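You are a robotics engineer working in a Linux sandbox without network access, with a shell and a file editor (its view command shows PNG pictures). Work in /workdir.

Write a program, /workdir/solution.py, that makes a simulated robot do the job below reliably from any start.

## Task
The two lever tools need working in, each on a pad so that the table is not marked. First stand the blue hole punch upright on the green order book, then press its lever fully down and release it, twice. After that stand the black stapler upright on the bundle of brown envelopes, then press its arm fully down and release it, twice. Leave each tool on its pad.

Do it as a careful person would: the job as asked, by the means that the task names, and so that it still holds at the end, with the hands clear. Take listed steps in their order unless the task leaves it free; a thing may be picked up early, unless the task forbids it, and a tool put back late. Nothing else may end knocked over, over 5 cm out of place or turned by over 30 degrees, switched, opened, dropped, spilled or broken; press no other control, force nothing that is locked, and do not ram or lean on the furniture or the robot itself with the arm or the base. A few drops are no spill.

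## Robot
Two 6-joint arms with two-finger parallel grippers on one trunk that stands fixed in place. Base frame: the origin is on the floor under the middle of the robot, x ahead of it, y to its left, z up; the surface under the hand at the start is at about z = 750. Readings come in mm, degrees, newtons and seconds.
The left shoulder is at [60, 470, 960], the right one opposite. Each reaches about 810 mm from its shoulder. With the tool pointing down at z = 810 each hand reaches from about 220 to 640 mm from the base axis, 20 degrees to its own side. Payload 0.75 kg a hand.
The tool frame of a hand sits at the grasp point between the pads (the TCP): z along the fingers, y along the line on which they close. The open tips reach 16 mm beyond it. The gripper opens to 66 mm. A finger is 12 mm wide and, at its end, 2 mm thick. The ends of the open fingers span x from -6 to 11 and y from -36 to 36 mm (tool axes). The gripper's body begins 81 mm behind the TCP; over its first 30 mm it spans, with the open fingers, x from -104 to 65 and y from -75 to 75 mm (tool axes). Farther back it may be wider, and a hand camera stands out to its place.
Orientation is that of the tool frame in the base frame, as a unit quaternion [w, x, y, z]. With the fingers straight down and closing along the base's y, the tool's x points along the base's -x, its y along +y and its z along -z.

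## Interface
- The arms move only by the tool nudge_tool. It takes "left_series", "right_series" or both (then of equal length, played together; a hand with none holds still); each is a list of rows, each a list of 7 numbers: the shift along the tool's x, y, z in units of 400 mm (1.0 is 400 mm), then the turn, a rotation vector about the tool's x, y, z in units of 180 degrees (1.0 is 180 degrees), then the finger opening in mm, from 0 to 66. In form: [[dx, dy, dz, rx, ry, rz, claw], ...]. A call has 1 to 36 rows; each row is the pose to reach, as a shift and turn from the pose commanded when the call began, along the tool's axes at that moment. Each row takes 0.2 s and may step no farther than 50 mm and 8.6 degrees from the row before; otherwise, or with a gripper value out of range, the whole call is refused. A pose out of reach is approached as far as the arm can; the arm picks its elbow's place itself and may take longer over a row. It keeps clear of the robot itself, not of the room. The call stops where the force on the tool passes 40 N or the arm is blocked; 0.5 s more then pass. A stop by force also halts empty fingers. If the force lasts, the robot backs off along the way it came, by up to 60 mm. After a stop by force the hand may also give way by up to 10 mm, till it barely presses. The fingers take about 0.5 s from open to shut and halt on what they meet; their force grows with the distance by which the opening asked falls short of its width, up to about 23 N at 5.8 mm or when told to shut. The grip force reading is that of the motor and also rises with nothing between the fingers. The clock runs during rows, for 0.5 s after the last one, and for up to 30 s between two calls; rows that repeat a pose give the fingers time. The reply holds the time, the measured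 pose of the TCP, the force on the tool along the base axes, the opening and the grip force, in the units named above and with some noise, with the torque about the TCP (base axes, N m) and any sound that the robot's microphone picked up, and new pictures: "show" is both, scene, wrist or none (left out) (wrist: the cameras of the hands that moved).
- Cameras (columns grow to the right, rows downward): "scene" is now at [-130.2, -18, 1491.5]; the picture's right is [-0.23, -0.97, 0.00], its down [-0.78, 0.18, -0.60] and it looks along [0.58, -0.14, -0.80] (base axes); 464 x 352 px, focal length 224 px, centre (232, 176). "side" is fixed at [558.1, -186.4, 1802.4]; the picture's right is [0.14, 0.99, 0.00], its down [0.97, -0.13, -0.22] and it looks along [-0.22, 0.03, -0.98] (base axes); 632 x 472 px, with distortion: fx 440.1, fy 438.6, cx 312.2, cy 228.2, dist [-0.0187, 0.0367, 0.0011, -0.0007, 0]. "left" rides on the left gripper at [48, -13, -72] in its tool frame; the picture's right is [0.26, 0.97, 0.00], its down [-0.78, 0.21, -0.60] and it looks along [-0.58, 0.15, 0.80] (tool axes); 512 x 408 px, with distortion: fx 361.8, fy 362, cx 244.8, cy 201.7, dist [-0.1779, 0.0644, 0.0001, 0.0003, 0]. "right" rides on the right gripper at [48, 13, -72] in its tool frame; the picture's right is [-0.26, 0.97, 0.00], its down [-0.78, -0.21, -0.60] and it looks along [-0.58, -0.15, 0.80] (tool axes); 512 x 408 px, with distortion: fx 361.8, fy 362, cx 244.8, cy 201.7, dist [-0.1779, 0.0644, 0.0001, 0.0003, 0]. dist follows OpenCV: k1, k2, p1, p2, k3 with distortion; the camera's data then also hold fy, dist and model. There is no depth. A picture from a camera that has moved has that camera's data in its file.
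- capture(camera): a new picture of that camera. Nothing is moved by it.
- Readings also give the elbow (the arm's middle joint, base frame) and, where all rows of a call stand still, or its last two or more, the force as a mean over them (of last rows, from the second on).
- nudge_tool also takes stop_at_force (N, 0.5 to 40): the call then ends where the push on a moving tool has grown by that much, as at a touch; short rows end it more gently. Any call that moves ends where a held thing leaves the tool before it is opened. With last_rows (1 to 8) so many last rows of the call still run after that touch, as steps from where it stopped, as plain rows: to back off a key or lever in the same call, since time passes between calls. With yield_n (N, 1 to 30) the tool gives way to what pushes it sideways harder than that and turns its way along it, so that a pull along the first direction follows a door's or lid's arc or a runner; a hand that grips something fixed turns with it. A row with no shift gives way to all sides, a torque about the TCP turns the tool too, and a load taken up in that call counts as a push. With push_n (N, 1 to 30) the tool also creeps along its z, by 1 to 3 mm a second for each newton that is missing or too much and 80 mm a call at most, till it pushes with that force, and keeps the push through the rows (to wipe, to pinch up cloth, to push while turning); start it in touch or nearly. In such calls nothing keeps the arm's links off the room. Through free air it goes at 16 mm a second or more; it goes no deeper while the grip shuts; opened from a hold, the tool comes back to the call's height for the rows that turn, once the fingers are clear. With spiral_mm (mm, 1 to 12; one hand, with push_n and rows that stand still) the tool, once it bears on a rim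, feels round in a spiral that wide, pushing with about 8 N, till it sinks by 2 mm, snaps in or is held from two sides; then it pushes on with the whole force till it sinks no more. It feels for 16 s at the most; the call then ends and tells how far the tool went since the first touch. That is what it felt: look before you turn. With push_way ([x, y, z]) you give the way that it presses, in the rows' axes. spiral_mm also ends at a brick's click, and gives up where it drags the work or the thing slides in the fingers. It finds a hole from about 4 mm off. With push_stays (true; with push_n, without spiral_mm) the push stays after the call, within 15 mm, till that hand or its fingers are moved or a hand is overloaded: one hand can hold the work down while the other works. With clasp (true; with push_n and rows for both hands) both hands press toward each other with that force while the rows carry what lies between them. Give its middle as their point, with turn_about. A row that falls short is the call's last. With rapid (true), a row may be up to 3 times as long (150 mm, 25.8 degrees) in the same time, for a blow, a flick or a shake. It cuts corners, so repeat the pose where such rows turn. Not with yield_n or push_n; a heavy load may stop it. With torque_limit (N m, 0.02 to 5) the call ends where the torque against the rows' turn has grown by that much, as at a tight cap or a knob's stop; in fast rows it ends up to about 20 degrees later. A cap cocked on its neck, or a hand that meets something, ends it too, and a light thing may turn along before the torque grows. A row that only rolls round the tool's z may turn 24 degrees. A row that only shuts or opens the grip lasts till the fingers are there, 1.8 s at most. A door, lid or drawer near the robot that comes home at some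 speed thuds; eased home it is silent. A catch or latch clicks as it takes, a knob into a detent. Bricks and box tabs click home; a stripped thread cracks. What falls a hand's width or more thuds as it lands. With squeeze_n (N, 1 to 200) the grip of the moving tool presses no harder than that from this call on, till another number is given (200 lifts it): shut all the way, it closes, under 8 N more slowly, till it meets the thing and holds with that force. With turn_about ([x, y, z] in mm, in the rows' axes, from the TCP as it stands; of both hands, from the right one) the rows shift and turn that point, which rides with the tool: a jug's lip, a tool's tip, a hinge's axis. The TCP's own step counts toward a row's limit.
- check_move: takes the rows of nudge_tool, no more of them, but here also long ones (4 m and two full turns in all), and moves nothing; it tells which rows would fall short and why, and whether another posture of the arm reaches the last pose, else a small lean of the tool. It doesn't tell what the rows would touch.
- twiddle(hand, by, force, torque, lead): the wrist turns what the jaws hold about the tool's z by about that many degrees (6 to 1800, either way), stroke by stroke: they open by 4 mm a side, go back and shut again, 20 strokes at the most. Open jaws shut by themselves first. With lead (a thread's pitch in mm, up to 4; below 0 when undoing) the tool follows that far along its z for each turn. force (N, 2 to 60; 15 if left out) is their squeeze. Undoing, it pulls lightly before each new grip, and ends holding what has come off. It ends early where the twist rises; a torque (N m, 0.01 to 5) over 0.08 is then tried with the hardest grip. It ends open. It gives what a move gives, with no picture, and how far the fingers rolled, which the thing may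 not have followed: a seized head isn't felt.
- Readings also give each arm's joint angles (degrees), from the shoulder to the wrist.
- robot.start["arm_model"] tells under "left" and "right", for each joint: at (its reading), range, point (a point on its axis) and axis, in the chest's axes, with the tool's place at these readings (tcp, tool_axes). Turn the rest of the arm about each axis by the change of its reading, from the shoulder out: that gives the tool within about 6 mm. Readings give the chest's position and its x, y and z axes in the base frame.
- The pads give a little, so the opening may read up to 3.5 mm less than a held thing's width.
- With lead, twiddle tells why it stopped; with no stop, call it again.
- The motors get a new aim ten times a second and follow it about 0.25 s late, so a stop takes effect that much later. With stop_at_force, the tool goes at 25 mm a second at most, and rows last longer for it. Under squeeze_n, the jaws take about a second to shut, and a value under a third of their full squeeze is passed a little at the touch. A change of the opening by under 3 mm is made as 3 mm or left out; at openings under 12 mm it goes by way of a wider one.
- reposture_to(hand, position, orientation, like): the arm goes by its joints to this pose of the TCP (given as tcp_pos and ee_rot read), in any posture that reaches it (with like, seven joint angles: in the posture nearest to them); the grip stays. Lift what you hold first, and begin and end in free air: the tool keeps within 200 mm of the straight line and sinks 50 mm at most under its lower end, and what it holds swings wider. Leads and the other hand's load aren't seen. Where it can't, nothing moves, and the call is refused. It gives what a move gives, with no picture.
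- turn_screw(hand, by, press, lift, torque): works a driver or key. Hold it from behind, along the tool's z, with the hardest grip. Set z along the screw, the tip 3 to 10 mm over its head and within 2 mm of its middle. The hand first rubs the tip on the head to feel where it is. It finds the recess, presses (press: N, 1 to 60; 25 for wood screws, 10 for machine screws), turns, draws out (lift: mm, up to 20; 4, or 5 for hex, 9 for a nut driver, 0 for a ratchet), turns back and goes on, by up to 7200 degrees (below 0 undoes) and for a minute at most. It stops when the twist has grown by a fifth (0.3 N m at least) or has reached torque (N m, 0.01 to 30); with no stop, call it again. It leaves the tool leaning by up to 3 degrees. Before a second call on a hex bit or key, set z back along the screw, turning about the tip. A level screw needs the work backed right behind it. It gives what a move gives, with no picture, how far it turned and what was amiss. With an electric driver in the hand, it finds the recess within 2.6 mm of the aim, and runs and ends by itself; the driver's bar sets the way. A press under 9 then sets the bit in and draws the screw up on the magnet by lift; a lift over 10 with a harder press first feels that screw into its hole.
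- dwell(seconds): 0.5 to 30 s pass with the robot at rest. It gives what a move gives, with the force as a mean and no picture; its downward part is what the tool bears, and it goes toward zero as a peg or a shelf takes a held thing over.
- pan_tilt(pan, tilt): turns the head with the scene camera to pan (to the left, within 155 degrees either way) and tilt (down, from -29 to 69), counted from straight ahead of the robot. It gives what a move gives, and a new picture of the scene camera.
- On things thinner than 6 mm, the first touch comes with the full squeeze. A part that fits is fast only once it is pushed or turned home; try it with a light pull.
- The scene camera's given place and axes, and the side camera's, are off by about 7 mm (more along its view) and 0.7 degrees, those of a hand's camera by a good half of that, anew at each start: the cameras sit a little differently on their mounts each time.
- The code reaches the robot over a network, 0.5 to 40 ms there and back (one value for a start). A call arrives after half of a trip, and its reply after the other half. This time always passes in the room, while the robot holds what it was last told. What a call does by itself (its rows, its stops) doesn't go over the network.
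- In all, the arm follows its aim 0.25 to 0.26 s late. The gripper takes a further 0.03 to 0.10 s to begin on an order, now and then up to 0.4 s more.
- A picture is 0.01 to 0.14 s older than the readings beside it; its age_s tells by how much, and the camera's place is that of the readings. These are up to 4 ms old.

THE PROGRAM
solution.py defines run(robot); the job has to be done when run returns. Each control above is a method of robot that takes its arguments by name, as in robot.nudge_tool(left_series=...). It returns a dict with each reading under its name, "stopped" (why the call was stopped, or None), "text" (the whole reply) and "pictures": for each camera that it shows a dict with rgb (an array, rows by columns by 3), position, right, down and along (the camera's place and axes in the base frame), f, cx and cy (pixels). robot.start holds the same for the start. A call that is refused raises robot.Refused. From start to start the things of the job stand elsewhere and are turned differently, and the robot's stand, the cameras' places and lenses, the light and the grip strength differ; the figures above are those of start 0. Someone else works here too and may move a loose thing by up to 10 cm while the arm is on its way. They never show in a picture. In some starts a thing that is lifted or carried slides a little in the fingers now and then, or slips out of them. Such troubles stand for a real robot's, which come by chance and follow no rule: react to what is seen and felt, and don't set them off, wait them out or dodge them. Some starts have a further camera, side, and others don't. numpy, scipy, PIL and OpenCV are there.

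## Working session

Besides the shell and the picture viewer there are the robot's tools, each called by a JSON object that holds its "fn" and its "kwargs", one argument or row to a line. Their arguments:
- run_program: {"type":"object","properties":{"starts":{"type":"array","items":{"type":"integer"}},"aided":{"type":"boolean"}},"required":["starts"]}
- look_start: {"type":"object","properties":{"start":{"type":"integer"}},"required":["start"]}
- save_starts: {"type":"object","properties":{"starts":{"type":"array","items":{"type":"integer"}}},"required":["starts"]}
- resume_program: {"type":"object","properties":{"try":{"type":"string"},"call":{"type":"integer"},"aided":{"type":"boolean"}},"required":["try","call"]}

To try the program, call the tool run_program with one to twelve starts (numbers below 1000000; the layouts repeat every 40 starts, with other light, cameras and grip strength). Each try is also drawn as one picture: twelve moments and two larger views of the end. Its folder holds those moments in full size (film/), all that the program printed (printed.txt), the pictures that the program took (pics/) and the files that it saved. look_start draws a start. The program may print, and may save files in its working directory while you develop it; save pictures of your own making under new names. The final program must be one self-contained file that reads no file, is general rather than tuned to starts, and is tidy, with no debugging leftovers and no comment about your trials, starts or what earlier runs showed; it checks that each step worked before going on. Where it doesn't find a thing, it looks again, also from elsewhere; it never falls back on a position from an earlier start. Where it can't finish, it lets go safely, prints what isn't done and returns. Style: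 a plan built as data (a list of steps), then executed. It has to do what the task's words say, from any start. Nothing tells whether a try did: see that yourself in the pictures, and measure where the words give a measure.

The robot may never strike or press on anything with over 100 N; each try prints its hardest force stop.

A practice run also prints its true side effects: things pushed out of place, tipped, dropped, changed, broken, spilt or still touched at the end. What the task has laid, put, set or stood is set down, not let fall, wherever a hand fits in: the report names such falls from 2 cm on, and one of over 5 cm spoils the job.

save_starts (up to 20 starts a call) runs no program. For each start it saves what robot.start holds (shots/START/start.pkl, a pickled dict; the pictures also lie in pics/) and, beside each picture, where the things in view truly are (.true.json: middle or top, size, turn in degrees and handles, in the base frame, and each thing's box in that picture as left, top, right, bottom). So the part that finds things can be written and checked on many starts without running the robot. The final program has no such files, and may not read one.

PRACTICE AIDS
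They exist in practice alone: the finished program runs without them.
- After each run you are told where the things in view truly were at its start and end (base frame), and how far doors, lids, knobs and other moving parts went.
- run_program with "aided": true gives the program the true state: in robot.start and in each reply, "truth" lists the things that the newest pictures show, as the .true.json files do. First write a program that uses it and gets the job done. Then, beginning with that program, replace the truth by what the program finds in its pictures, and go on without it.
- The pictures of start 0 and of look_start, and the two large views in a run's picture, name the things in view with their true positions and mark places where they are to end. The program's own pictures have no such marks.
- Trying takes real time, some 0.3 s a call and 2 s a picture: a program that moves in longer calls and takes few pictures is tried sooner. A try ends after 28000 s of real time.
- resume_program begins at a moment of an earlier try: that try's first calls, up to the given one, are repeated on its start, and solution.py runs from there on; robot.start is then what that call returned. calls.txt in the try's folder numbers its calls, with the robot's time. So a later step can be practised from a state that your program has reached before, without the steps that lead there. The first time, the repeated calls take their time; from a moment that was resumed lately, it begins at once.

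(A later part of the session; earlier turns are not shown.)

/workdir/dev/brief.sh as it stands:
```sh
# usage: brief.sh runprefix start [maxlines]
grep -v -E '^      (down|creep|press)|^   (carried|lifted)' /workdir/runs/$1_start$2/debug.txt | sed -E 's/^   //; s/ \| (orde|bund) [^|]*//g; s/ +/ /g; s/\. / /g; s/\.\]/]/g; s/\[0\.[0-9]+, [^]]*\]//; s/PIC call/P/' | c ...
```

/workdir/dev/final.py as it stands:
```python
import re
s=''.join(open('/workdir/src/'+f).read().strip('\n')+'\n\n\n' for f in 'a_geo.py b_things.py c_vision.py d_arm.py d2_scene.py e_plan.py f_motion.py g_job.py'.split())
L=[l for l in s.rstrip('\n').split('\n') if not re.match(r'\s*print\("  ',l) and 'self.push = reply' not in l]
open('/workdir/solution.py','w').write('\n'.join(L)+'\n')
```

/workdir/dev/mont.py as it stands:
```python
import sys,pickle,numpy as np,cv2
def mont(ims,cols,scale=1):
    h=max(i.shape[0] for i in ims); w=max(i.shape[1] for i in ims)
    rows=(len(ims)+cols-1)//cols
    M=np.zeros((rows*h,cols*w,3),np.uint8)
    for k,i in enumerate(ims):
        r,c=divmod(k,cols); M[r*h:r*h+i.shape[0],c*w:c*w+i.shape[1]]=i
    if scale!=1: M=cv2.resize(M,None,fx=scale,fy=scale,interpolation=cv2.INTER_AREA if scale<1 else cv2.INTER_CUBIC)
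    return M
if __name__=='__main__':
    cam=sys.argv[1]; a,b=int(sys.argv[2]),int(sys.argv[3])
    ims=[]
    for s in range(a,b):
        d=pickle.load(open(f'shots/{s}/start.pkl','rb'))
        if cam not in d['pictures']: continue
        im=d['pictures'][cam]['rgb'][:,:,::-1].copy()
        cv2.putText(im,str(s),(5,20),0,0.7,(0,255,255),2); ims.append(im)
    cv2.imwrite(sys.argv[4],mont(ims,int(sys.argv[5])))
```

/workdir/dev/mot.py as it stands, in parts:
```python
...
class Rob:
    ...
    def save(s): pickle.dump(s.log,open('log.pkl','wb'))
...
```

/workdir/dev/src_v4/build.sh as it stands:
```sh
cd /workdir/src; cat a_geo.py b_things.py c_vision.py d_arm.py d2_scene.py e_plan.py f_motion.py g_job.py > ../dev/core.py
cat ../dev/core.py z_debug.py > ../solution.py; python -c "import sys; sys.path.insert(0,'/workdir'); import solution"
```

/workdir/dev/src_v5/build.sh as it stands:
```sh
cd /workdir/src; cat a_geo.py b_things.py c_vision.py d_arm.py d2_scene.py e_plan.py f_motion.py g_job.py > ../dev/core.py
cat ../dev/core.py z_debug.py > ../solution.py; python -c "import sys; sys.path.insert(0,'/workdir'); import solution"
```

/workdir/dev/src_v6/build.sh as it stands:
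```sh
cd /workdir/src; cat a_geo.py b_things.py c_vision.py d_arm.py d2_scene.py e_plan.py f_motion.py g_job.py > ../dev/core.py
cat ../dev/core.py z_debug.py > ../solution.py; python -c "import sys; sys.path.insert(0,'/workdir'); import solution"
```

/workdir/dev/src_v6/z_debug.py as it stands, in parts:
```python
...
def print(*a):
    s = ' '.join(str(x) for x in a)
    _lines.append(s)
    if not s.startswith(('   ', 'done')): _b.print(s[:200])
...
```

```bash
cd /workdir/dev && cat summ.py | head -50; for s in 2057 1217 1257 1297 1215 1219 1232 1206 1226 1238 1237 1212; do echo -n "$s: "; sh brief.sh 038 $s | grep "^pressed" | awk '{printf "%s ", $NF}'; echo; done
```

```text
import sys,glob,re
for d in sorted(sum([glob.glob(f'/workdir/runs/{a}*') for a in sys.argv[1:]],[]),key=lambda d:(d.split('_')[0],int(d.split('start')[1]))):
    out=[]
    for l in open(d+'/debug.txt'):
        w=l.split(); n=re.findall(r'-?\d+\.?\d*',l)
        if l.startswith('   plan'): plan=f'{w[1][0]}{w[3]}'
        if l.startswith('   close '): out.append('c' if float(w[-2])>.6*min(max(float(w[-1]),.4),.6) else '?' if float(w[-2])<.37*min(max(float(w[-1]),.4),.6) else '~')
        if l.startswith('   closed'): out.append(f'G{plan}')
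        if l.startswith('   inspect'): out.append(f'[m{n[6]} {float(n[7]):.0f},{float(n[8]):.0f}]')
        if l.startswith('   pressed'): out.append(f'P{float(w[1]):.0f}/{float(w[2]):.0f}/{float(w[3]):.0f}/{w[5] if len(w)>5 else ""}')
        if l.startswith('setback'): out.append('!!'+l.split('): ',1)[1][:22].strip()+'!!')
        if l.startswith('not done') or l.startswith('CRASH'): out.append('FAILED')
        if l.startswith('done: press') and 'punch a second' in l: out.append('|')
        if l.startswith('cpu'): out.append(l.strip())
    print(d.split('/')[-1].replace('start',''),' '.join(out))
2057: True True True True 
1217: True True True True 
1257: True True True True 
1297: True True True True 
1215: True False True True 
1219: True True True True 
1232: False True True True 
1206: True True True True 
1226: True True True True 
1238: False True True True 
1237: True True True False 
1212: True True True True 
```

```bash
cd /workdir/dev && python final.py && cd .. && diff solution.py dev/solution_v6_final.py; md5sum solution.py; awk 'length>120' solution.py | wc -l; python -m pyflakes solution.py 2>&1 | head; grep -n "print(\|open(\|truth\|pickle" solution.py; cp solution.py dev/solution_v7_final.py; rm -rf dev/src_v7; cp -r src dev/src_v7
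```

```text
428d427
<     match *= ramp(pose[0], PLATFORM_FRONT, PLATFORM_FRONT + 20)     # the robot's own stand is dark, too
838,839d836
<         if (carried(FINGERS, way, turned)[..., ::2] < [PLATFORM_FRONT, PLATFORM_TOP]).all(-1).any():
<             continue
0b3d94b1e7f69af7ddc4d29bbe39e26a  solution.py
0
python3.13: No module named pyflakes
1595:                print("setback (getting clear):", setback)
1619:            print("setback (%s): %s" % (what, setback))
1629:            print("not done:", "; ".join(what for what, *_ in PLAN[number:]))
1631:        print("done:", step[0])
```

{"fn": "run_program", "kwargs": {
  "starts": [2082,2085,2086,2088,2092,2095,2096,2098,2099,2103,2105,2107]
}}

```text
start 2082: the program ran to its end; ended at 296 s after 229 calls; force stops 0; side effects: none; picture: runs/039_start2082/film.png
truly, at the start (base frame, mm): hole punch middle [421.0, -212.0, 769.0], turned -25.0 degrees; order book middle [647.0, -204.0, 756.0], turned 176.0 degrees; hole punch lever middle [417.0, -222.0, 808.0], turned to -0.0 degrees (shut 0.0, open 16.0); stapler middle [381.0, 222.0, 766.0], turned -72.0 degrees; bundle of envelopes middle [570.0, 44.0, 757.0], turned 75.0 degrees; stapler arm middle [381.0, 221.0, 791.0], turned to -0.0 degrees (shut 0.0, open 9.0)
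truly, at the end (base frame, mm): hole punch middle [649.0, -202.0, 782.0], turned -92.0 degrees; order book middle [648.0, -204.0, 756.0], turned 176.0 degrees; hole punch lever middle [639.0, -201.0, 821.0], turned to -0.0 degrees (shut 0.0, open 16.0); stapler middle [581.0, 37.0, 780.0], turned -85.0 degrees; bundle of envelopes middle [573.0, 41.0, 757.0], turned 75.0 degrees; stapler arm middle [582.0, 36.0, 805.0], turned to -0.0 degrees (shut 0.0, open 9.0)
truly, parts that move: hole punch lever turns from 0 (shut) to 16 (open) degrees: -0 at the start, -0 to 16 on the way, -0 at the end; stapler arm turns from 0 (shut) to 9 (open) degrees: -0 at the start, -0 to 9 on the way, -0 at the end
done: find the tools and the pads
done: stand the hole punch on the order book
done: press the hole punch a first time
done: press the hole punch a second time
done: stand the stapler on the envelopes
done: press the stapler a first time
done: press the stapler a second time
done: see that each tool is left on its pad

start 2085: the program ran to its end; ended at 255 s after 204 calls; force stops 0; side effects: none; picture: runs/039_start2085/film.png
truly, at the start (base frame, mm): hole punch middle [325.0, -350.0, 769.0], turned 8.0 degrees; order book middle [639.0, -282.0, 756.0], turned 87.0 degrees; hole punch lever middle [326.0, -360.0, 808.0], turned to -0.0 degrees (shut 0.0, open 16.0); stapler middle [282.0, -52.0, 766.0], turned 91.0 degrees; bundle of envelopes middle [553.0, 25.0, 757.0], turned 67.0 degrees; stapler arm middle [282.0, -51.0, 791.0], turned to -0.0 degrees (shut 0.0, open 9.0); wave pouch middle [622.0, -480.0, 759.0], its own corners [[505.0, -410.0, 762.0], [509.0, -556.0, 766.0], [552.0, -577.0, 762.0], [806.0, -467.0, 762.0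]], 96% lying open
truly, at the end (base frame, mm): hole punch middle [639.0, -273.0, 782.0], turned -93.0 degrees; order book middle [640.0, -282.0, 756.0], turned 87.0 degrees; hole punch lever middle [629.0, -273.0, 821.0], turned to -0.0 degrees (shut 0.0, open 16.0); stapler middle [561.0, 29.0, 780.0], turned 66.0 degrees; bundle of envelopes middle [555.0, 27.0, 757.0], turned 67.0 degrees; stapler arm middle [561.0, 30.0, 805.0], turned to -0.0 degrees (shut 0.0, open 9.0)
truly, parts that move: hole punch lever turns from 0 (shut) to 16 (open) degrees: -0 at the start, -0 to 16 on the way, -0 at the end; stapler arm turns from 0 (shut) to 9 (open) degrees: -0 at the start, -0 to 9 on the way, -0 at the end
done: find the tools and the pads
done: stand the hole punch on the order book
done: press the hole punch a first time
done: press the hole punch a second time
done: stand the stapler on the envelopes
done: press the stapler a first time
done: press the stapler a second time
done: see that each tool is left on its pad

start 2086: the program ran to its end; ended at 260 s after 214 calls; force stops 0; side effects: none; picture: runs/039_start2086/film.png
truly, at the start (base frame, mm): hole punch middle [324.0, -231.0, 769.0], turned -16.0 degrees; order book middle [558.0, -199.0, 756.0], turned -27.0 degrees; hole punch lever middle [321.0, -241.0, 808.0], turned to -0.0 degrees (shut 0.0, open 16.0); stapler middle [270.0, 19.0, 766.0], turned -85.0 degrees; bundle of envelopes middle [539.0, 45.0, 757.0], turned 152.0 degrees; stapler arm middle [270.0, 18.0, 791.0], turned to -0.0 degrees (shut 0.0, open 9.0); wave pouch middle [622.0, -430.0, 759.0], its own corners [[505.0, -360.0, 762.0], [509.0, -506.0, 766.0], [552.0, -527.0, 762.0],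 [806.0, -417.0, 762.0]], 96% lying open
truly, at the end (base frame, mm): hole punch middle [559.0, -204.0, 782.0], turned -118.0 degrees; order book middle [559.0, -199.0, 756.0], turned -27.0 degrees; hole punch lever middle [550.0, -199.0, 821.0], turned to -0.0 degrees (shut 0.0, open 16.0); stapler middle [529.0, 41.0, 780.0], turned -35.0 degrees; bundle of envelopes middle [542.0, 42.0, 757.0], turned 152.0 degrees; stapler arm middle [530.0, 40.0, 805.0], turned to -0.0 degrees (shut 0.0, open 9.0)
truly, parts that move: hole punch lever turns from 0 (shut) to 16 (open) degrees: -0 at the start, -0 to 16 on the way, -0 at the end; stapler arm turns from 0 (shut) to 9 (open) degrees: -0 at the start, -0 to 9 on the way, -0 at the end
done: find the tools and the pads
done: stand the hole punch on the order book
done: press the hole punch a first time
done: press the hole punch a second time
done: stand the stapler on the envelopes
done: press the stapler a first time
done: press the stapler a second time
done: see that each tool is left on its pad

start 2088: the program ran to its end; ended at 255 s after 203 calls; force stops 0; side effects: none; picture: runs/039_start2088/film.png
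truly, at the start (base frame, mm): hole punch middle [369.0, -114.0, 769.0], turned -166.0 degrees; order book middle [579.0, -224.0, 756.0], turned -102.0 degrees; hole punch lever middle [367.0, -104.0, 808.0], turned to -0.0 degrees (shut 0.0, open 16.0); stapler middle [380.0, 221.0, 766.0], turned -103.0 degrees; bundle of envelopes middle [577.0, -2.0, 757.0], turned 6.0 degrees; stapler arm middle [380.0, 220.0, 791.0], turned to -0.0 degrees (shut 0.0, open 9.0)
truly, at the end (base frame, mm): hole punch middle [570.0, -227.0, 782.0], turned -98.0 degrees; order book middle [580.0, -224.0, 756.0], turned -102.0 degrees; hole punch lever middle [560.0, -226.0, 821.0], turned to -0.0 degrees (shut 0.0, open 16.0); stapler middle [565.0, -1.0, 780.0], turned 163.0 degrees; bundle of envelopes middle [577.0, -2.0, 757.0], turned 6.0 degrees; stapler arm middle [563.0, -1.0, 805.0], turned to -0.0 degrees (shut 0.0, open 9.0)
truly, parts that move: hole punch lever turns from 0 (shut) to 16 (open) degrees: -0 at the start, -0 to 16 on the way, -0 at the end; stapler arm turns from 0 (shut) to 9 (open) degrees: -0 at the start, -0 to 9 on the way, -0 at the end
done: find the tools and the pads
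done: stand the hole punch on the order book
done: press the hole punch a first time
done: press the hole punch a second time
done: stand the stapler on the envelopes
done: press the stapler a first time
done: press the stapler a second time
done: see that each tool is left on its pad

start 2092: the program ran to its end; ended at 278 s after 223 calls; force stops 0; side effects: none; picture: runs/039_start2092/film.png
truly, at the start (base frame, mm): hole punch middle [283.0, -181.0, 769.0], turned 168.0 degrees; order book middle [569.0, -56.0, 756.0], turned -7.0 degrees; hole punch lever middle [285.0, -171.0, 808.0], turned to -0.0 degrees (shut 0.0, open 16.0); stapler middle [339.0, 171.0, 766.0], turned 103.0 degrees; bundle of envelopes middle [624.0, 189.0, 757.0], turned 170.0 degrees; stapler arm middle [339.0, 172.0, 791.0], turned to -0.0 degrees (shut 0.0, open 9.0)
truly, at the end (base frame, mm): hole punch middle [574.0, -51.0, 782.0], turned -111.0 degrees; order book middle [569.0, -56.0, 756.0], turned -7.0 degrees; hole punch lever middle [564.0, -48.0, 821.0], turned to -0.0 degrees (shut 0.0, open 16.0); stapler middle [621.0, 189.0, 780.0], turned 171.0 degrees; bundle of envelopes middle [624.0, 189.0, 757.0], turned 170.0 degrees; stapler arm middle [619.0, 190.0, 805.0], turned to -0.0 degrees (shut 0.0, open 9.0)
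truly, parts that move: hole punch lever turns from 0 (shut) to 16 (open) degrees: -0 at the start, -0 to 16 on the way, -0 at the end; stapler arm turns from 0 (shut) to 9 (open) degrees: -0 at the start, -0 to 9 on the way, -0 at the end
done: find the tools and the pads
done: stand the hole punch on the order book
done: press the hole punch a first time
done: press the hole punch a second time
done: stand the stapler on the envelopes
done: press the stapler a first time
done: press the stapler a second time
done: see that each tool is left on its pad

start 2095: the program ran to its end; ended at 416 s after 248 calls; force stops 0; side effects: none; picture: runs/039_start2095/film.png
truly, at the start (base frame, mm): hole punch middle [349.0, -215.0, 769.0], turned 26.0 degrees; order book middle [610.0, -171.0, 756.0], turned -7.0 degrees; hole punch lever middle [354.0, -224.0, 808.0], turned to -0.0 degrees (shut 0.0, open 16.0); stapler middle [259.0, 155.0, 766.0], turned -83.0 degrees; bundle of envelopes middle [449.0, 131.0, 757.0], turned -5.0 degrees; stapler arm middle [259.0, 154.0, 791.0], turned to -0.0 degrees (shut 0.0, open 9.0); wave pouch middle [622.0, -431.0, 759.0], its own corners [[505.0, -360.0, 762.0], [509.0, -506.0, 766.0], [552.0, -527.0, 762.0], [806.0, -418.0, 762.0]], 96% lying open
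truly, at the end (base frame, mm): hole punch middle [623.0, -171.0, 782.0], turned -99.0 degrees; order book middle [611.0, -170.0, 756.0], turned -7.0 degrees; hole punch lever middle [613.0, -170.0, 821.0], turned to -0.0 degrees (shut 0.0, open 16.0); stapler middle [451.0, 133.0, 780.0], turned -5.0 degrees; bundle of envelopes middle [449.0, 131.0, 757.0], turned -5.0 degrees; stapler arm middle [452.0, 133.0, 805.0], turned to -0.0 degrees (shut 0.0, open 9.0)
truly, parts that move: hole punch lever turns from 0 (shut) to 16 (open) degrees: -0 at the start, -0 to 16 on the way, -0 at the end; stapler arm turns from 0 (shut) to 9 (open) degrees: -0 at the start, -0 to 0.9 on the way, -0 at the end
done: find the tools and the pads
done: stand the hole punch on the order book
done: press the hole punch a first time
done: press the hole punch a second time
setback (stand the stapler on the envelopes): the bundle of envelopes isn't seen under the stapler
setback (stand the stapler on the envelopes): the stapler isn't seen where it was
setback (stand the stapler on the envelopes): the stapler isn't seen where it was
setback (stand the stapler on the envelopes): the stapler isn't seen where it was
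setback (stand the stapler on the envelopes): the stapler isn't seen where it was
setback (stand the stapler on the envelopes): the stapler isn't seen where it was
not done: stand the stapler on the envelopes; press the stapler a first time; press the stapler a second time; see that each tool is left on its pad

start 2096: the program ran to its end; ended at 251 s after 208 calls; force stops 0; side effects: none; picture: runs/039_start2096/film.png
truly, at the start (base frame, mm): hole punch middle [359.0, -330.0, 769.0], turned 179.0 degrees; order book middle [508.0, -79.0, 756.0], turned 89.0 degrees; hole punch lever middle [359.0, -320.0, 808.0], turned to -0.0 degrees (shut 0.0, open 16.0); stapler middle [338.0, 96.0, 766.0], turned 158.0 degrees; bundle of envelopes middle [646.0, 101.0, 757.0], turned -12.0 degrees; stapler arm middle [337.0, 96.0, 791.0], turned to -0.0 degrees (shut 0.0, open 9.0)
truly, at the end (base frame, mm): hole punch middle [517.0, -75.0, 782.0], turned -93.0 degrees; order book middle [509.0, -78.0, 756.0], turned 89.0 degrees; hole punch lever middle [507.0, -74.0, 821.0], turned to -0.0 degrees (shut 0.0, open 16.0); stapler middle [626.0, 103.0, 780.0], turned 152.0 degrees; bundle of envelopes middle [645.0, 101.0, 757.0], turned -12.0 degrees; stapler arm middle [625.0, 103.0, 805.0], turned to -0.0 degrees (shut 0.0, open 9.0)
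truly, parts that move: hole punch lever turns from 0 (shut) to 16 (open) degrees: -0 at the start, -0 to 16 on the way, -0 at the end; stapler arm turns from 0 (shut) to 9 (open) degrees: -0 at the start, -0 to 9 on the way, -0 at the end
done: find the tools and the pads
done: stand the hole punch on the order book
done: press the hole punch a first time
done: press the hole punch a second time
done: stand the stapler on the envelopes
done: press the stapler a first time
done: press the stapler a second time
done: see that each tool is left on its pad

start 2098: the program ran to its end; ended at 339 s after 271 calls; force stops 0; side effects: none; picture: runs/039_start2098/film.png
truly, at the start (base frame, mm): hole punch middle [291.0, -138.0, 769.0], turned -119.0 degrees; order book middle [670.0, -214.0, 756.0], turned 83.0 degrees; hole punch lever middle [282.0, -133.0, 808.0], turned to -0.0 degrees (shut 0.0, open 16.0); stapler middle [307.0, 121.0, 766.0], turned -117.0 degrees; bundle of envelopes middle [546.0, 66.0, 757.0], turned 103.0 degrees; stapler arm middle [306.0, 120.0, 791.0], turned to -0.0 degrees (shut 0.0, open 9.0); owl pouch middle [708.0, 313.0, 759.0], its own corners [[598.0, 392.0, 759.0], [591.0, 248.0, 769.0], [624.0, 224.0, 750.0], [891.0, 310.0, 762.0]], 97% lying open
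truly, at the end (base frame, mm): hole punch middle [669.0, -207.0, 782.0], turned -97.0 degrees; order book middle [671.0, -213.0, 756.0], turned 83.0 degrees; hole punch lever middle [658.0, -206.0, 821.0], turned to -0.0 degrees (shut 0.0, open 16.0); stapler middle [546.0, 62.0, 780.0], turned -78.0 degrees; bundle of envelopes middle [548.0, 64.0, 757.0], turned 103.0 degrees; stapler arm middle [546.0, 60.0, 805.0], turned to -0.0 degrees (shut 0.0, open 9.0)
truly, parts that move: hole punch lever turns from 0 (shut) to 16 (open) degrees: -0 at the start, -0 to 16 on the way, -0 at the end; stapler arm turns from 0 (shut) to 9 (open) degrees: -0 at the start, -0 to 9 on the way, -0 at the end
done: find the tools and the pads
setback (stand the hole punch on the order book): stopped in row 4 (right hand): the held thing left the tool; the commanded pose is now the measured one
done: stand the hole punch on the order book
done: press the hole punch a first time
done: press the hole punch a second time
done: stand the stapler on the envelopes
done: press the stapler a first time
done: press the stapler a second time
done: see that each tool is left on its pad

start 2099: the program ran to its end; ended at 247 s after 200 calls; force stops 0; side effects: none; picture: runs/039_start2099/film.png
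truly, at the start (base frame, mm): hole punch middle [287.0, -74.0, 769.0], turned 97.0 degrees; order book middle [515.0, -97.0, 756.0], turned -97.0 degrees; hole punch lever middle [297.0, -73.0, 808.0], turned to -0.0 degrees (shut 0.0, open 16.0); stapler middle [265.0, 246.0, 766.0], turned 106.0 degrees; bundle of envelopes middle [499.0, 136.0, 757.0], turned 143.0 degrees; stapler arm middle [265.0, 247.0, 791.0], turned to -0.0 degrees (shut 0.0, open 9.0); wave pouch middle [622.0, -381.0, 759.0], its own corners [[505.0, -310.0, 762.0], [509.0, -456.0, 766.0], [552.0, -477.0, 762.0], [806.0, -368.0, 762.0]], 96% lying open
truly, at the end (base frame, mm): hole punch middle [512.0, -94.0, 782.0], turned -20.0 degrees; order book middle [516.0, -97.0, 756.0], turned -97.0 degrees; hole punch lever middle [509.0, -103.0, 821.0], turned to -0.0 degrees (shut 0.0, open 16.0); stapler middle [489.0, 136.0, 780.0], turned 143.0 degrees; bundle of envelopes middle [499.0, 136.0, 757.0], turned 143.0 degrees; stapler arm middle [488.0, 137.0, 805.0], turned to -0.0 degrees (shut 0.0, open 9.0)
truly, parts that move: hole punch lever turns from 0 (shut) to 16 (open) degrees: -0 at the start, -0 to 16 on the way, -0 at the end; stapler arm turns from 0 (shut) to 9 (open) degrees: -0 at the start, -0 to 9 on the way, -0 at the end
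done: find the tools and the pads
done: stand the hole punch on the order book
done: press the hole punch a first time
done: press the hole punch a second time
done: stand the stapler on the envelopes
done: press the stapler a first time
done: press the stapler a second time
done: see that each tool is left on its pad

start 2103: the program ran to its end; ended at 257 s after 213 calls; force stops 0; side effects: none; picture: runs/039_start2103/film.png
truly, at the start (base frame, mm): hole punch middle [306.0, -248.0, 769.0], turned 162.0 degrees; order book middle [539.0, -294.0, 756.0], turned -93.0 degrees; hole punch lever middle [309.0, -238.0, 808.0], turned to -0.0 degrees (shut 0.0, open 16.0); stapler middle [290.0, -74.0, 766.0], turned -125.0 degrees; bundle of envelopes middle [549.0, -17.0, 757.0], turned -19.0 degrees; stapler arm middle [289.0, -75.0, 791.0], turned to -0.0 degrees (shut 0.0, open 9.0); wave pouch middle [622.0, -481.0, 759.0], its own corners [[505.0, -410.0, 762.0], [509.0, -556.0, 766.0], [552.0, -577.0, 762.0], [806.0, -468.0, 762.0]], 96% lying open
truly, at the end (base frame, mm): hole punch middle [530.0, -302.0, 782.0], turned -93.0 degrees; order book middle [540.0, -294.0, 756.0], turned -93.0 degrees; hole punch lever middle [520.0, -301.0, 821.0], turned to -0.0 degrees (shut 0.0, open 16.0); stapler middle [543.0, -26.0, 780.0], turned -35.0 degrees; bundle of envelopes middle [551.0, -19.0, 757.0], turned -19.0 degrees; stapler arm middle [544.0, -27.0, 805.0], turned to -0.0 degrees (shut 0.0, open 9.0)
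truly, parts that move: hole punch lever turns from 0 (shut) to 16 (open) degrees: -0 at the start, -0 to 16 on the way, -0 at the end; stapler arm turns from 0 (shut) to 9 (open) degrees: -0 at the start, -0 to 9 on the way, -0 at the end
done: find the tools and the pads
done: stand the hole punch on the order book
done: press the hole punch a first time
done: press the hole punch a second time
done: stand the stapler on the envelopes
done: press the stapler a first time
done: press the stapler a second time
done: see that each tool is left on its pad

start 2105: the program ran to its end; ended at 252 s after 203 calls; force stops 0; side effects: none; picture: runs/039_start2105/film.png
truly, at the start (base frame, mm): hole punch middle [336.0, -272.0, 769.0], turned 120.0 degrees; order book middle [618.0, -155.0, 756.0], turned 77.0 degrees; hole punch lever middle [345.0, -267.0, 808.0], turned to -0.0 degrees (shut 0.0, open 16.0); stapler middle [325.0, 258.0, 766.0], turned -69.0 degrees; bundle of envelopes middle [540.0, 106.0, 757.0], turned -73.0 degrees; stapler arm middle [326.0, 257.0, 791.0], turned to -0.0 degrees (shut 0.0, open 9.0)
truly, at the end (base frame, mm): hole punch middle [607.0, -146.0, 782.0], turned -99.0 degrees; order book middle [619.0, -155.0, 756.0], turned 77.0 degrees; hole punch lever middle [596.0, -145.0, 821.0], turned to -0.0 degrees (shut 0.0, open 16.0); stapler middle [540.0, 103.0, 780.0], turned -72.0 degrees; bundle of envelopes middle [542.0, 104.0, 757.0], turned -73.0 degrees; stapler arm middle [541.0, 101.0, 805.0], turned to -0.0 degrees (shut 0.0, open 9.0)
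truly, parts that move: hole punch lever turns from 0 (shut) to 16 (open) degrees: -0 at the start, -0 to 16 on the way, -0 at the end; stapler arm turns from 0 (shut) to 9 (open) degrees: -0 at the start, -0 to 9 on the way, -0 at the end
done: find the tools and the pads
done: stand the hole punch on the order book
done: press the hole punch a first time
done: press the hole punch a second time
done: stand the stapler on the envelopes
done: press the stapler a first time
done: press the stapler a second time
done: see that each tool is left on its pad

start 2107: the program ran to its end; ended at 307 s after 237 calls; force stops 0; side effects: none; picture: runs/039_start2107/film.png
truly, at the start (base frame, mm): hole punch middle [319.0, -130.0, 769.0], turned 31.0 degrees; order book middle [551.0, -222.0, 756.0], turned -78.0 degrees; hole punch lever middle [324.0, -139.0, 808.0], turned to -0.0 degrees (shut 0.0, open 16.0); stapler middle [294.0, 101.0, 766.0], turned -33.0 degrees; bundle of envelopes middle [590.0, 82.0, 757.0], turned -90.0 degrees; stapler arm middle [295.0, 100.0, 791.0], turned to -0.0 degrees (shut 0.0, open 9.0); wave pouch middle [622.0, -430.0, 759.0], its own corners [[505.0, -360.0, 762.0], [509.0, -506.0, 766.0], [552.0, -527.0, 762.0], [806.0, -417.0, 762.0]], 96% lying open
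truly, at the end (base frame, mm): hole punch middle [555.0, -218.0, 782.0], turned -80.0 degrees; order book middle [552.0, -221.0, 756.0], turned -79.0 degrees; hole punch lever middle [545.0, -220.0, 821.0], turned to -0.0 degrees (shut 0.0, open 16.0); stapler middle [592.0, 83.0, 780.0], turned 105.0 degrees; bundle of envelopes middle [590.0, 82.0, 757.0], turned -90.0 degrees; stapler arm middle [592.0, 84.0, 805.0], turned to -0.0 degrees (shut 0.0, open 9.0)
truly, parts that move: hole punch lever turns from 0 (shut) to 16 (open) degrees: -0 at the start, -0 to 16 on the way, -0 at the end; stapler arm turns from 0 (shut) to 9 (open) degrees: -0 at the start, -0 to 9 on the way, -0 at the end
done: find the tools and the pads
done: stand the hole punch on the order book
done: press the hole punch a first time
done: press the hole punch a second time
done: stand the stapler on the envelopes
done: press the stapler a first time
done: press the stapler a second time
done: see that each tool is left on its pad
```

```bash
cd /workdir && ls runs/039_start2095/pics/*.png | xargs -n1 basename | tr '\n' ' '; python - <<'E'
from PIL import Image, ImageDraw
import glob,os
fs=sorted(glob.glob('/workdir/runs/039_start2095/pics/*.png'))
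fs=[f for f in fs if int(os.path.basename(f)[:3])>125]
print(len(fs))
fs=fs[:24]
W=Image.new('RGB',(6*330,4*260))
for i,f in enumerate(fs):
    im=Image.open(f).convert('RGB').resize((330,260)); ImageDraw.Draw(im).text((4,4),os.path.basename(f),fill=(255,0,0)); W.paste(im,((i%6)*330,(i//6)*260))
W.save('/tmp/m.png')
E
```

```text
000_left.png 000_right.png 000_scene.png 000_side.png 006_scene.png 011_right.png 015_right.png 020_right.png 031_right.png 039_right.png 050_right.png 065_scene.png 068_scene.png 084_right.png 088_right.png 123_right.png 159_left.png 162_left.png 166_left.png 172_left.png 186_scene.png 188_scene.png 201_left.png 204_scene.png 209_left.png 212_left.png 216_scene.png 221_left.png 224_left.png 227_scene.png 231_scene.png 240_left.png 244_left.png 247_scene.png 251_scene.png 257_left.png 260_left.png 264_scene.png 267_scene.png 268_scene.png 277_right.png 281_right.png 26
```

View /tmp/m.png

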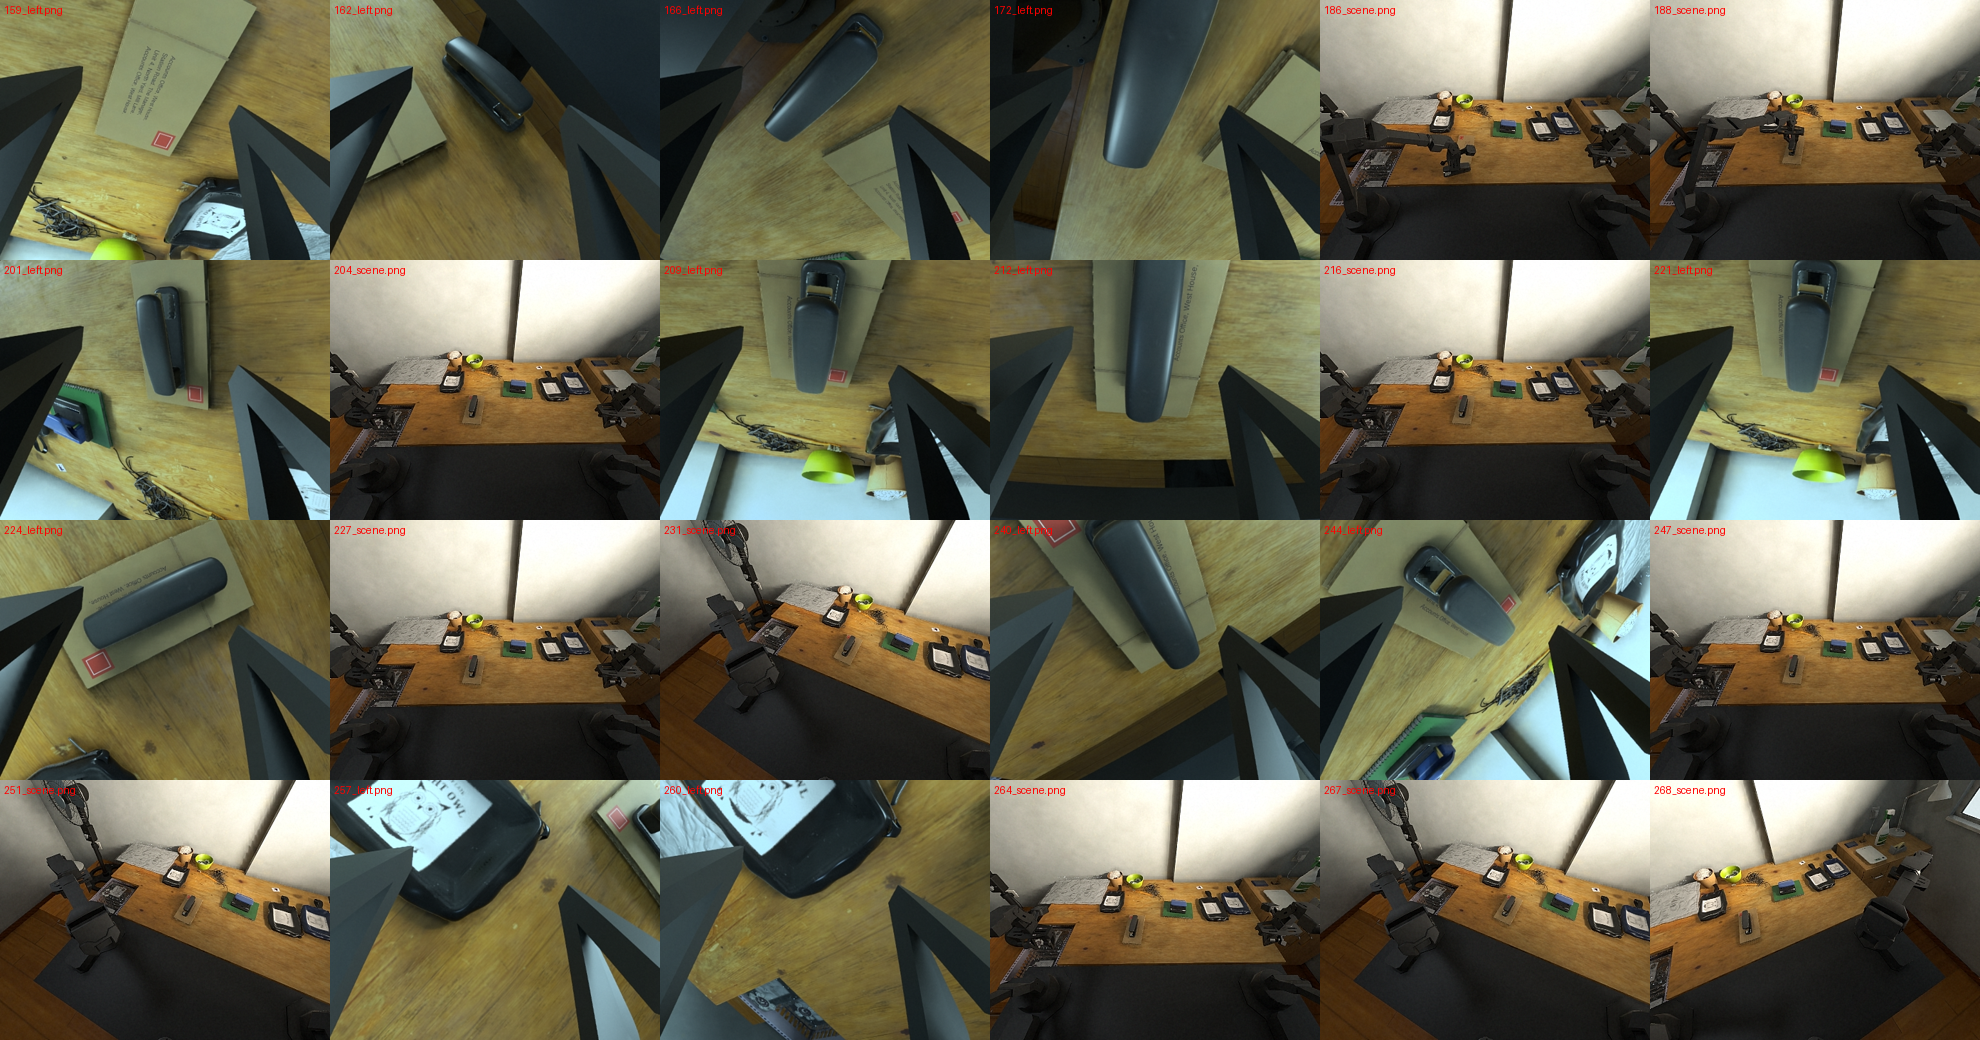

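```bash
cd /workdir/dev && cat replay.py | head -70; cat vs.py | head -60; cat hv.py | head -60
```

```text
import pickle, sys, numpy as np, importlib
class Stop(Exception): pass
class Replay:
    class Refused(Exception): pass
    def __init__(s, run, upto=10**9):
        s.log = pickle.load(open('/workdir/runs/%s/log.pkl' % run, 'rb')); s.start = s.log[0][2]; s.i = 0; s.upto = upto
    def __getattr__(s, name):
        def call(**kw):
            s.i += 1
            if s.i > s.upto or s.i >= len(s.log): raise Stop()
            n, k, rep = s.log[s.i]
            if n != name: print('DIVERGED', s.i, n, name); raise Stop()
            if isinstance(rep, str): raise s.Refused(rep)
            return rep
        return call
def replay(core, run, upto, quiet=True):
    if quiet: core.print = lambda *a: None
    r = Replay(run, upto); job = core.Job(r)
    try:
        for step in core.PLAN: core.attempt(job, *step)
    except Stop: pass
    return job
import sys; sys.path.insert(0,'/workdir/dev')
from core import *
import pickle,glob,types
from mont import mont
np.set_printoptions(suppress=True,linewidth=200,precision=1)
BY={t.name:t for t in THINGS}; ZC={PUNCH:19,STAPLER:16,BOOK:6,ENVELOPES:7}
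def truepose(T,th):
    t=T[th.name]; z=t['centre'][2]-ZC[th]
    return np.array([*t['centre'][:2],t['yaw'],750. if z<756 else 750.+(13 if th is PUNCH else 14)])
def allviews(*pre):
    for f in sorted(f for a in pre for f in glob.glob(f'/workdir/runs/{a}*/views.pkl')): yield from pickle.load(open(f,'rb'))
def mk(o): return View(o['pic'],lambda:Camera(**o['camera']),o['arm'])
def draw(v,th,ss,text='',size=(350,285),ev=False):
    src=np.repeat(v.evidence[th][...,None]*255,3,2) if ev else 255*(v.rgb[...,::-1]/255)**.7
    im=(src*(.65+.35*v.clear[...,None])).astype(np.uint8)
    for s,col in zip(ss,((255,0,255),(0,255,0))):
        X,n=outline(v,th,s.pose,s.error)
        for u in np.clip(v.project(placed(X,s.pose),s.error),-1e4,1e4): cv2.circle(im,(int(round(u[0])),int(round(u[1]))),1,col,-1)
    im=cv2.resize(im,size,interpolation=cv2.INTER_AREA)[::-1,::-1].copy(); cv2.putText(im,text,(3,14),0,.5,(0,255,255),1); return im
import sys,importlib,pickle,types,math; sys.path.insert(0,'/workdir/dev')
import numpy as np, cv2, multiprocessing as mp
from functools import partial
C=importlib.import_module(sys.argv[1]); V=pickle.load(open('/workdir/dev/hands.pkl','rb'))
BY={t.name:t for t in C.THINGS}; ZC={'hole punch':19,'stapler':16,'order book':6,'bundle of envelopes':7}
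def tp(T,n):
    t=T[n]; z=t['centre'][2]-ZC[n]
    return np.array([*t['centre'][:2],t['yaw'],750. if z<756 else 750.+(13 if n[0]=='h' else 14)])
def mk(o):
    sc=C.Scene(); arm=types.SimpleNamespace(p=o['tcp'],R=C.forward(o['side'],o['angles'])[1],width=o['width'])
    return C.View(o['pic'],partial(sc.camera,o['side'],o['pic'],o['angles']),arm)
def near(v,o,n,radius=40):
    th=BY[n]; p=tp(o['truth'],n); ss=C.search(v,th,[C.origin(p)],radius,tries=4)+[C.fit(v,th,p)]
    ok=lambda s:math.dist(s.pose[:2],p[:2])<42 and abs(C.wrap(s.pose[2]-p[2],180))<15
    return max((s for s in ss if ok(s)),key=lambda s:s.match,default=None),max([s.match for s in ss if not ok(s)]+[0])
def one(k):
    cv2.setNumThreads(1); o=V[k]; v=mk(o); out=[]; n=o['what'][5:]
    if n not in o['truth'] or o['name'].startswith('017_100') and int(o['name'].split('/')[1])>170 and n[0]!='s': return out
    clip=(o['pic']['rgb'][...,0]>250).mean()
    s,w=near(v,o,n,128 if n[0]=='b' else 40); out.append((n,o['name'],s.match if s else 0,w,clip,k))
    if o['inspect'] and s:
        v.hide_thing(BY[n],s); m='order book' if n[0]=='h' else 'bundle of envelopes'
        if m in o['truth'] and math.dist(tp(o['truth'],m)[:2],s.pose[:2])<80:
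            s,w=near(v,o,m); out.append(('under '+m,o['name'],s.match if s else 0,w,clip,k))
    return out
if __name__=='__main__':
    with mp.Pool(2) as P: R=sum(P.map(one,range(len(V)),chunksize=4),[])
    pickle.dump(R,open('hv_%s.pkl'%sys.argv[1],'wb'))
    for n in sorted({r[0] for r in R}):
        r=[x for x in R if x[0]==n]
        print(n,len(r),'right',(np.percentile([x[2] for x in r],[0,3,10,25,50])*100).round(),'wrong',(np.percentile([x[3] for x in r],[50,90,100])*100).round(),'clipped',sum(x[4]>.25 for x in r),(np.percentile([x[2] for x in r if x[4]>.25]or[0],[0,25,50])*100).round())
        print('    ',' '.join('%s:%d'%(x[1],x[2]*100) for x in sorted(r,key=lambda x:x[2])[:6]))
```

```bash
cd /workdir && sh src/build.sh && cat src/z_debug.py && ls dev/*.pkl && grep -l "hands.pkl" dev/*.py && cat dev/mont.py
```

```text
# ---- development recorder
import pickle as _pickle, traceback as _tb, builtins as _b, time as _time
np.set_printoptions(suppress=True, linewidth=200, legacy='1.25')
_run = run
_lines = []
def print(*a):
    s = ' '.join(str(x) for x in a)
    _lines.append(s)
    if not s.startswith(('   ', 'done')): _b.print(s[:200])
class _Rec:
    def __init__(s, robot):
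        s._r = robot; s.Refused = robot.Refused; s.start = robot.start; s.log = [('start', {}, robot.start)]
    def __getattr__(s, name):
        def call(**kw):
            try: rep = getattr(s._r, name)(**kw)
            except s.Refused as e:
                s.log.append((name, kw, str(e))); print('   REFUSED', name, e); raise
            s.log.append((name, kw, rep))
            heard = [l for l in rep['text'].split('\n') if l.startswith('heard')]
            if heard or rep['stopped']: print('   !! call', len(s.log) - 1, name, rep.get('clock'), heard, rep['stopped'] or '')
            if rep.get('pictures'):
                print('   PIC call', len(s.log) - 1, rep.get('clock', ''), list(rep['pictures']), ' | '.join('%s %s %d t%s' % (t['name'][:4], ','.join('%d' % v for v in t['centre']), t['yaw'], t.get('tilt')) for t in rep.get('truth') or [] if t['name'] in [x.name for x in THINGS]))
            return rep
        return call
def run(robot):
    rec = _Rec(robot); t = _time.process_time()
    try: _run(rec)
    except Exception: print('CRASH'); _lines.append(_tb.format_exc()); _b.print(_tb.format_exc()[-500:])
    finally:
        _pickle.dump(rec.log, open('log.pkl', 'wb'))
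        _lines.append('cpu %.0f' % (_time.process_time() - t))
        open('debug.txt', 'w').write('\n'.join(_lines) + '\n')
dev/cams.pkl
dev/fb3.pkl
dev/fb_031.pkl
dev/fb_032.pkl
dev/hands.pkl
dev/hb0.pkl
dev/hb1.pkl
dev/hb2.pkl
dev/hb5.pkl
dev/heads.pkl
dev/hv_core.pkl
dev/hv_core_v3.pkl
dev/hv_core_v4.pkl
dev/replay.pkl
dev/ring.pkl
dev/hands.py
dev/hv.py
import sys,pickle,numpy as np,cv2
def mont(ims,cols,scale=1):
    h=max(i.shape[0] for i in ims); w=max(i.shape[1] for i in ims)
    rows=(len(ims)+cols-1)//cols
    M=np.zeros((rows*h,cols*w,3),np.uint8)
    for k,i in enumerate(ims):
        r,c=divmod(k,cols); M[r*h:r*h+i.shape[0],c*w:c*w+i.shape[1]]=i
    if scale!=1: M=cv2.resize(M,None,fx=scale,fy=scale,interpolation=cv2.INTER_AREA if scale<1 else cv2.INTER_CUBIC)
    return M
if __name__=='__main__':
    cam=sys.argv[1]; a,b=int(sys.argv[2]),int(sys.argv[3])
    ims=[]
    for s in range(a,b):
        d=pickle.load(open(f'shots/{s}/start.pkl','rb'))
        if cam not in d['pictures']: continue
        im=d['pictures'][cam]['rgb'][:,:,::-1].copy()
        cv2.putText(im,str(s),(5,20),0,0.7,(0,255,255),2); ims.append(im)
    cv2.imwrite(sys.argv[4],mont(ims,int(sys.argv[5])))
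```

{"fn": "run_program", "kwargs": {
  "starts": [2095],
  "aided": true
}}

```text
start 2095: the program ran to its end; ended at 577 s after 280 calls; force stops 0; side effects: none; picture: runs/040_start2095/film.png
truly, at the start (base frame, mm): hole punch middle [349.0, -215.0, 769.0], turned 26.0 degrees; order book middle [610.0, -171.0, 756.0], turned -7.0 degrees; hole punch lever middle [354.0, -224.0, 808.0], turned to -0.0 degrees (shut 0.0, open 16.0); stapler middle [259.0, 155.0, 766.0], turned -83.0 degrees; bundle of envelopes middle [449.0, 131.0, 757.0], turned -5.0 degrees; stapler arm middle [259.0, 154.0, 791.0], turned to -0.0 degrees (shut 0.0, open 9.0); wave pouch middle [622.0, -431.0, 759.0], its own corners [[505.0, -360.0, 762.0], [509.0, -506.0, 766.0], [552.0, -527.0, 762.0], [806.0, -418.0, 762.0]], 96% lying open
truly, at the end (base frame, mm): hole punch middle [624.0, -171.0, 782.0], turned -99.0 degrees; order book middle [611.0, -170.0, 756.0], turned -7.0 degrees; hole punch lever middle [614.0, -169.0, 821.0], turned to -0.0 degrees (shut 0.0, open 16.0); stapler middle [450.0, 134.0, 780.0], turned -5.0 degrees; bundle of envelopes middle [449.0, 131.0, 757.0], turned -5.0 degrees; stapler arm middle [452.0, 134.0, 805.0], turned to -0.0 degrees (shut 0.0, open 9.0)
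truly, parts that move: hole punch lever turns from 0 (shut) to 16 (open) degrees: -0 at the start, -0 to 16 on the way, -0 at the end; stapler arm turns from 0 (shut) to 9 (open) degrees: -0 at the start, -0 to 0.3 on the way, -0 at the end
setback (stand the stapler on the envelopes): the bundle of envelopes isn't seen under the stapler
setback (stand the stapler on the envelopes): the stapler isn't seen where it was
setback (stand the stapler on the envelopes): the stapler isn't seen where it was
setback (stand the stapler on the envelopes): the stapler isn't seen where it was
setback (stand the stapler on the envelopes): the stapler isn't seen where it was
setback (stand the stapler on the envelopes): the stapler isn't seen where it was
not done: stand the stapler on the envelopes; press the stapler a first time; press the stapler a second time; see that each tool is left on its pad
```

```bash
cd /workdir && cp dev/solution_v7_final.py solution.py; cd dev; sh brief.sh 040 2095 | cut -c1-150 | sed -n '/second time/,$p' | head -70; cat hands.py
```

```text
done: press the hole punch a second time
P 134 ['left'] hole 624,-171,782 -99 t0| stap 259,155,766 -83 t0
look bundle of envelopes [448 131 174 750] 0.5  0.72
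P 137 ['left'] hole 624,-171,782 -99 t0| stap 259,155,766 -83 t0
look stapler [263 161 -85 750] 0.48  1.0
glance bundle of envelopes [454 134 174 750] 0.18 0.16
P 140 ['left'] hole 624,-171,782 -99 t0| stap 259,155,766 -83 t0
look stapler [269 157 -85 750] 0.73  1.0
glance bundle of envelopes [448 133 173 750] 0.29 0.3
plan left 0 90 0 [454 135 354 764] -0.6 [-57 23 115 -0 43 28] [-40 42 72 0 66 -34] z [13 32 32 32 32 32 32]
P 146 ['left'] hole 624,-171,782 -99 t0| stap 259,155,766 -83 t0
close 42 [ 2 -3 1] 0.67 0.64
closed 32.7 [-0.7 0.7 -1.7]
P 159 192.8 ['scene'] hole 624,-171,782 -99 t0| stap 280,152,794 -76 t1
pad [ -0 -17 -167 0] 0.22 0.25 0.37
P 161 198.7 ['scene'] hole 624,-171,782 -99 t0| stap 452,133,801 -5 t0
pad [ 2 -1 -179 0] 0.59 0.61 0.73
set [456.1 137.4 804.2] [0.4 2.8 0.2] 7.4 32.7
P 173 ['left'] hole 624,-171,782 -99 t0| stap 450,134,780 -5 t0
look stapler [458 136 -6 764] 0.3  1.0
look stapler [458 136 -6 764] 0.3  1.0
glance bundle of envelopes [455 136 174 750] 0.15 0.84
look bundle of envelopes [455 136 174 750] 0.15  0.84
look bundle of envelopes [547 13 -5 750] 0.21  0.83
setback (stand the stapler on the envelopes): the bundle of envelopes isn't seen under the stapler
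P 176 217.1 ['scene'] hole 624,-171,782 -99 t0| stap 450,134,780 -5 t0
survey hole punch [ 659 -171 -94 750] 0.72 1.0
survey stapler [467 142 -5 750] 0.7 1.0
survey order book [ 622 -165 174 750] 0.78 0.79
survey bundle of envelopes [456 133 -5 750] 0.6 0.97
P 180 ['left'] hole 624,-171,782 -99 t0| stap 450,134,780 -5 t0
lie [(array([458., 135., -4., 764]), 0.25), (array([479., 143., 180., 764]), 0.18), (array([ 480., 139., -174., 764]), 0.19)]
P 183 ['left'] hole 624,-171,782 -99 t0| stap 450,134,780 -5 t0
lie [(array([464., 136., -5., 764]), 0.32), (array([441., 149., 175., 764]), 0.2), (array([435., 150., -5., 764]), 0.21)]
setback (stand the stapler on the envelopes): the stapler isn't seen where it was
P 186 245.9 ['scene'] hole 624,-171,782 -99 t0| stap 450,134,780 -5 t0
survey hole punch [ 659 -171 -94 750] 0.72 1.0
survey stapler [467 142 -4 750] 0.7 1.0
survey order book [ 622 -165 174 750] 0.79 0.79
survey bundle of envelopes [456 133 -5 750] 0.61 0.97
P 190 ['left'] hole 624,-171,782 -99 t0| stap 450,134,780 -5 t0
lie [(array([458., 135., -4., 764]), 0.25), (array([481., 143., 175., 764]), 0.21), (array([477., 142., -1., 764]), 0.2)]
P 193 ['left'] hole 624,-171,782 -99 t0| stap 450,134,780 -5 t0
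lie [(array([461., 135., -6., 764]), 0.3), (array([460., 148., 175., 764]), 0.21), (array([ 467., 143., -175., 764]), 0.19)]
setback (stand the stapler on the envelopes): the stapler isn't seen where it was
P 196 272.8 ['scene'] hole 624,-171,782 -99 t0| stap 450,134,780 -5 t0
survey hole punch [ 658 -171 -94 750] 0.72 1.0
survey stapler [616 325 100 750] 0.46 1.0
survey order book [ 622 -165 174 750] 0.78 0.79
survey bundle of envelopes [456 134 -5 750] 0.63 1.0
P 199 289.9 ['scene'] hole 624,-171,782 -99 t0| stap 450,134,780 -5 t0
survey stapler [468 144 -4 750] 0.8 1.0
P 207 ['left'] hole 624,-171,782 -99 t0| stap 450,134,780 -5 t0
lie [(array([460., 140., -5., 764]), 0.25), (array([421., 131., -5., 764]), 0.12), (array([378., 135., 10., 764]), 0.13)]
P 211 ['left'] hole 624,-171,782 -99 t0| stap 450,134,780 -5 t0
lie [(array([459., 134., -4., 764]), 0.25), (array([444., 142., -16., 764]), 0.17), (array([ 450., 141., -178., 764]), 0.17)]
setback (stand the stapler on the envelopes): the stapler isn't seen where it was
P 216 321.3 ['scene'] hole 624,-171,782 -99 t0| stap 450,134,780 -5 t0
survey hole punch [ 660 -171 -95 750] 0.67 1.0
survey stapler [618 329 -97 750] 0.45 1.0
survey order book [ 625 -165 173 750] 0.81 0.79
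survey bundle of envelopes [455 133 -5 750] 0.62 1.0
P 219 337.9 ['scene'] hole 624,-171,782 -99 t0| stap 450,134,780 -5 t0
survey stapler [619 333 99 750] 0.48 1.0
P 220 347.4 ['scene'] hole 624,-171,782 -99 t0| stap 450,134,780 -5 t0
survey stapler [ 240 -584 120 750] 0.48 0.67
P 229 ['right'] hole 624,-171,782 -99 t0| stap 450,134,780 -5 t0
lie [(array([ 235., -513., 17., 750]), 0.0), (array([ 199., -534., 94., 750]), 0.03), (array([ 201., -599., -92., 750]), 0.03)]
P 232 ['right'] hole 624,-171,782 -99 t0| stap 450,134,780 -5 t0
lie [(array([ 235., -525., -99., 750]), 0.23), (array([ 203., -531., -90., 750]), 0.29), (array([ 203., -532., 90., 750]), 0.31)]
# collects hand pictures from the logs, with the truth
import sys; sys.path.insert(0,'/workdir/dev')
import pickle,glob,re,numpy as np
from core import MIRROR
out=[]
for f in sorted(glob.glob('/workdir/runs/01[2-9]_*/log.pkl')+glob.glob('/workdir/runs/02[2-9]_*/log.pkl')):
    n=f.split('/')[-2]; L=pickle.load(open(f,'rb')); D=open(f.replace('log.pkl','debug.txt')).read().split('   PIC call ')
    after={int(d.split()[0]):d for d in D[1:]}
    for i,(name,kw,r) in enumerate(L[:(225 if n=='023_start1109' else 330)]):
        if name=='capture' and r.get('truth'):
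            side=kw['camera']; p=L[i-1][2]; lines=after[i].split('\n')[1:]
            what=lines[0].split('[')[0].strip() if lines else ''
            out.append(dict(name='%s_%s/%d'%(n[:3],n.split('start')[1],i),side=side,pic=r['pictures'][side],what=what,inspect=any('   inspect' in l for l in lines),
                 angles=np.delete(p[side+'_joint angles'],2)*MIRROR[side],tcp=np.array(p[side+'_tcp_pos']),width=p[side+'_gripper_width'],truth={t['name']:t for t in r['truth']}))
sel=[o for o in out if o['what'].startswith('look bundle') or o['what'].startswith('look order') or o['inspect'] or o['what'].startswith('look') and (o['pic']['rgb'][...,0]>250).mean()>.25]
pickle.dump(sel,open('hands.pkl','wb')); print(len(out),len(sel))
```

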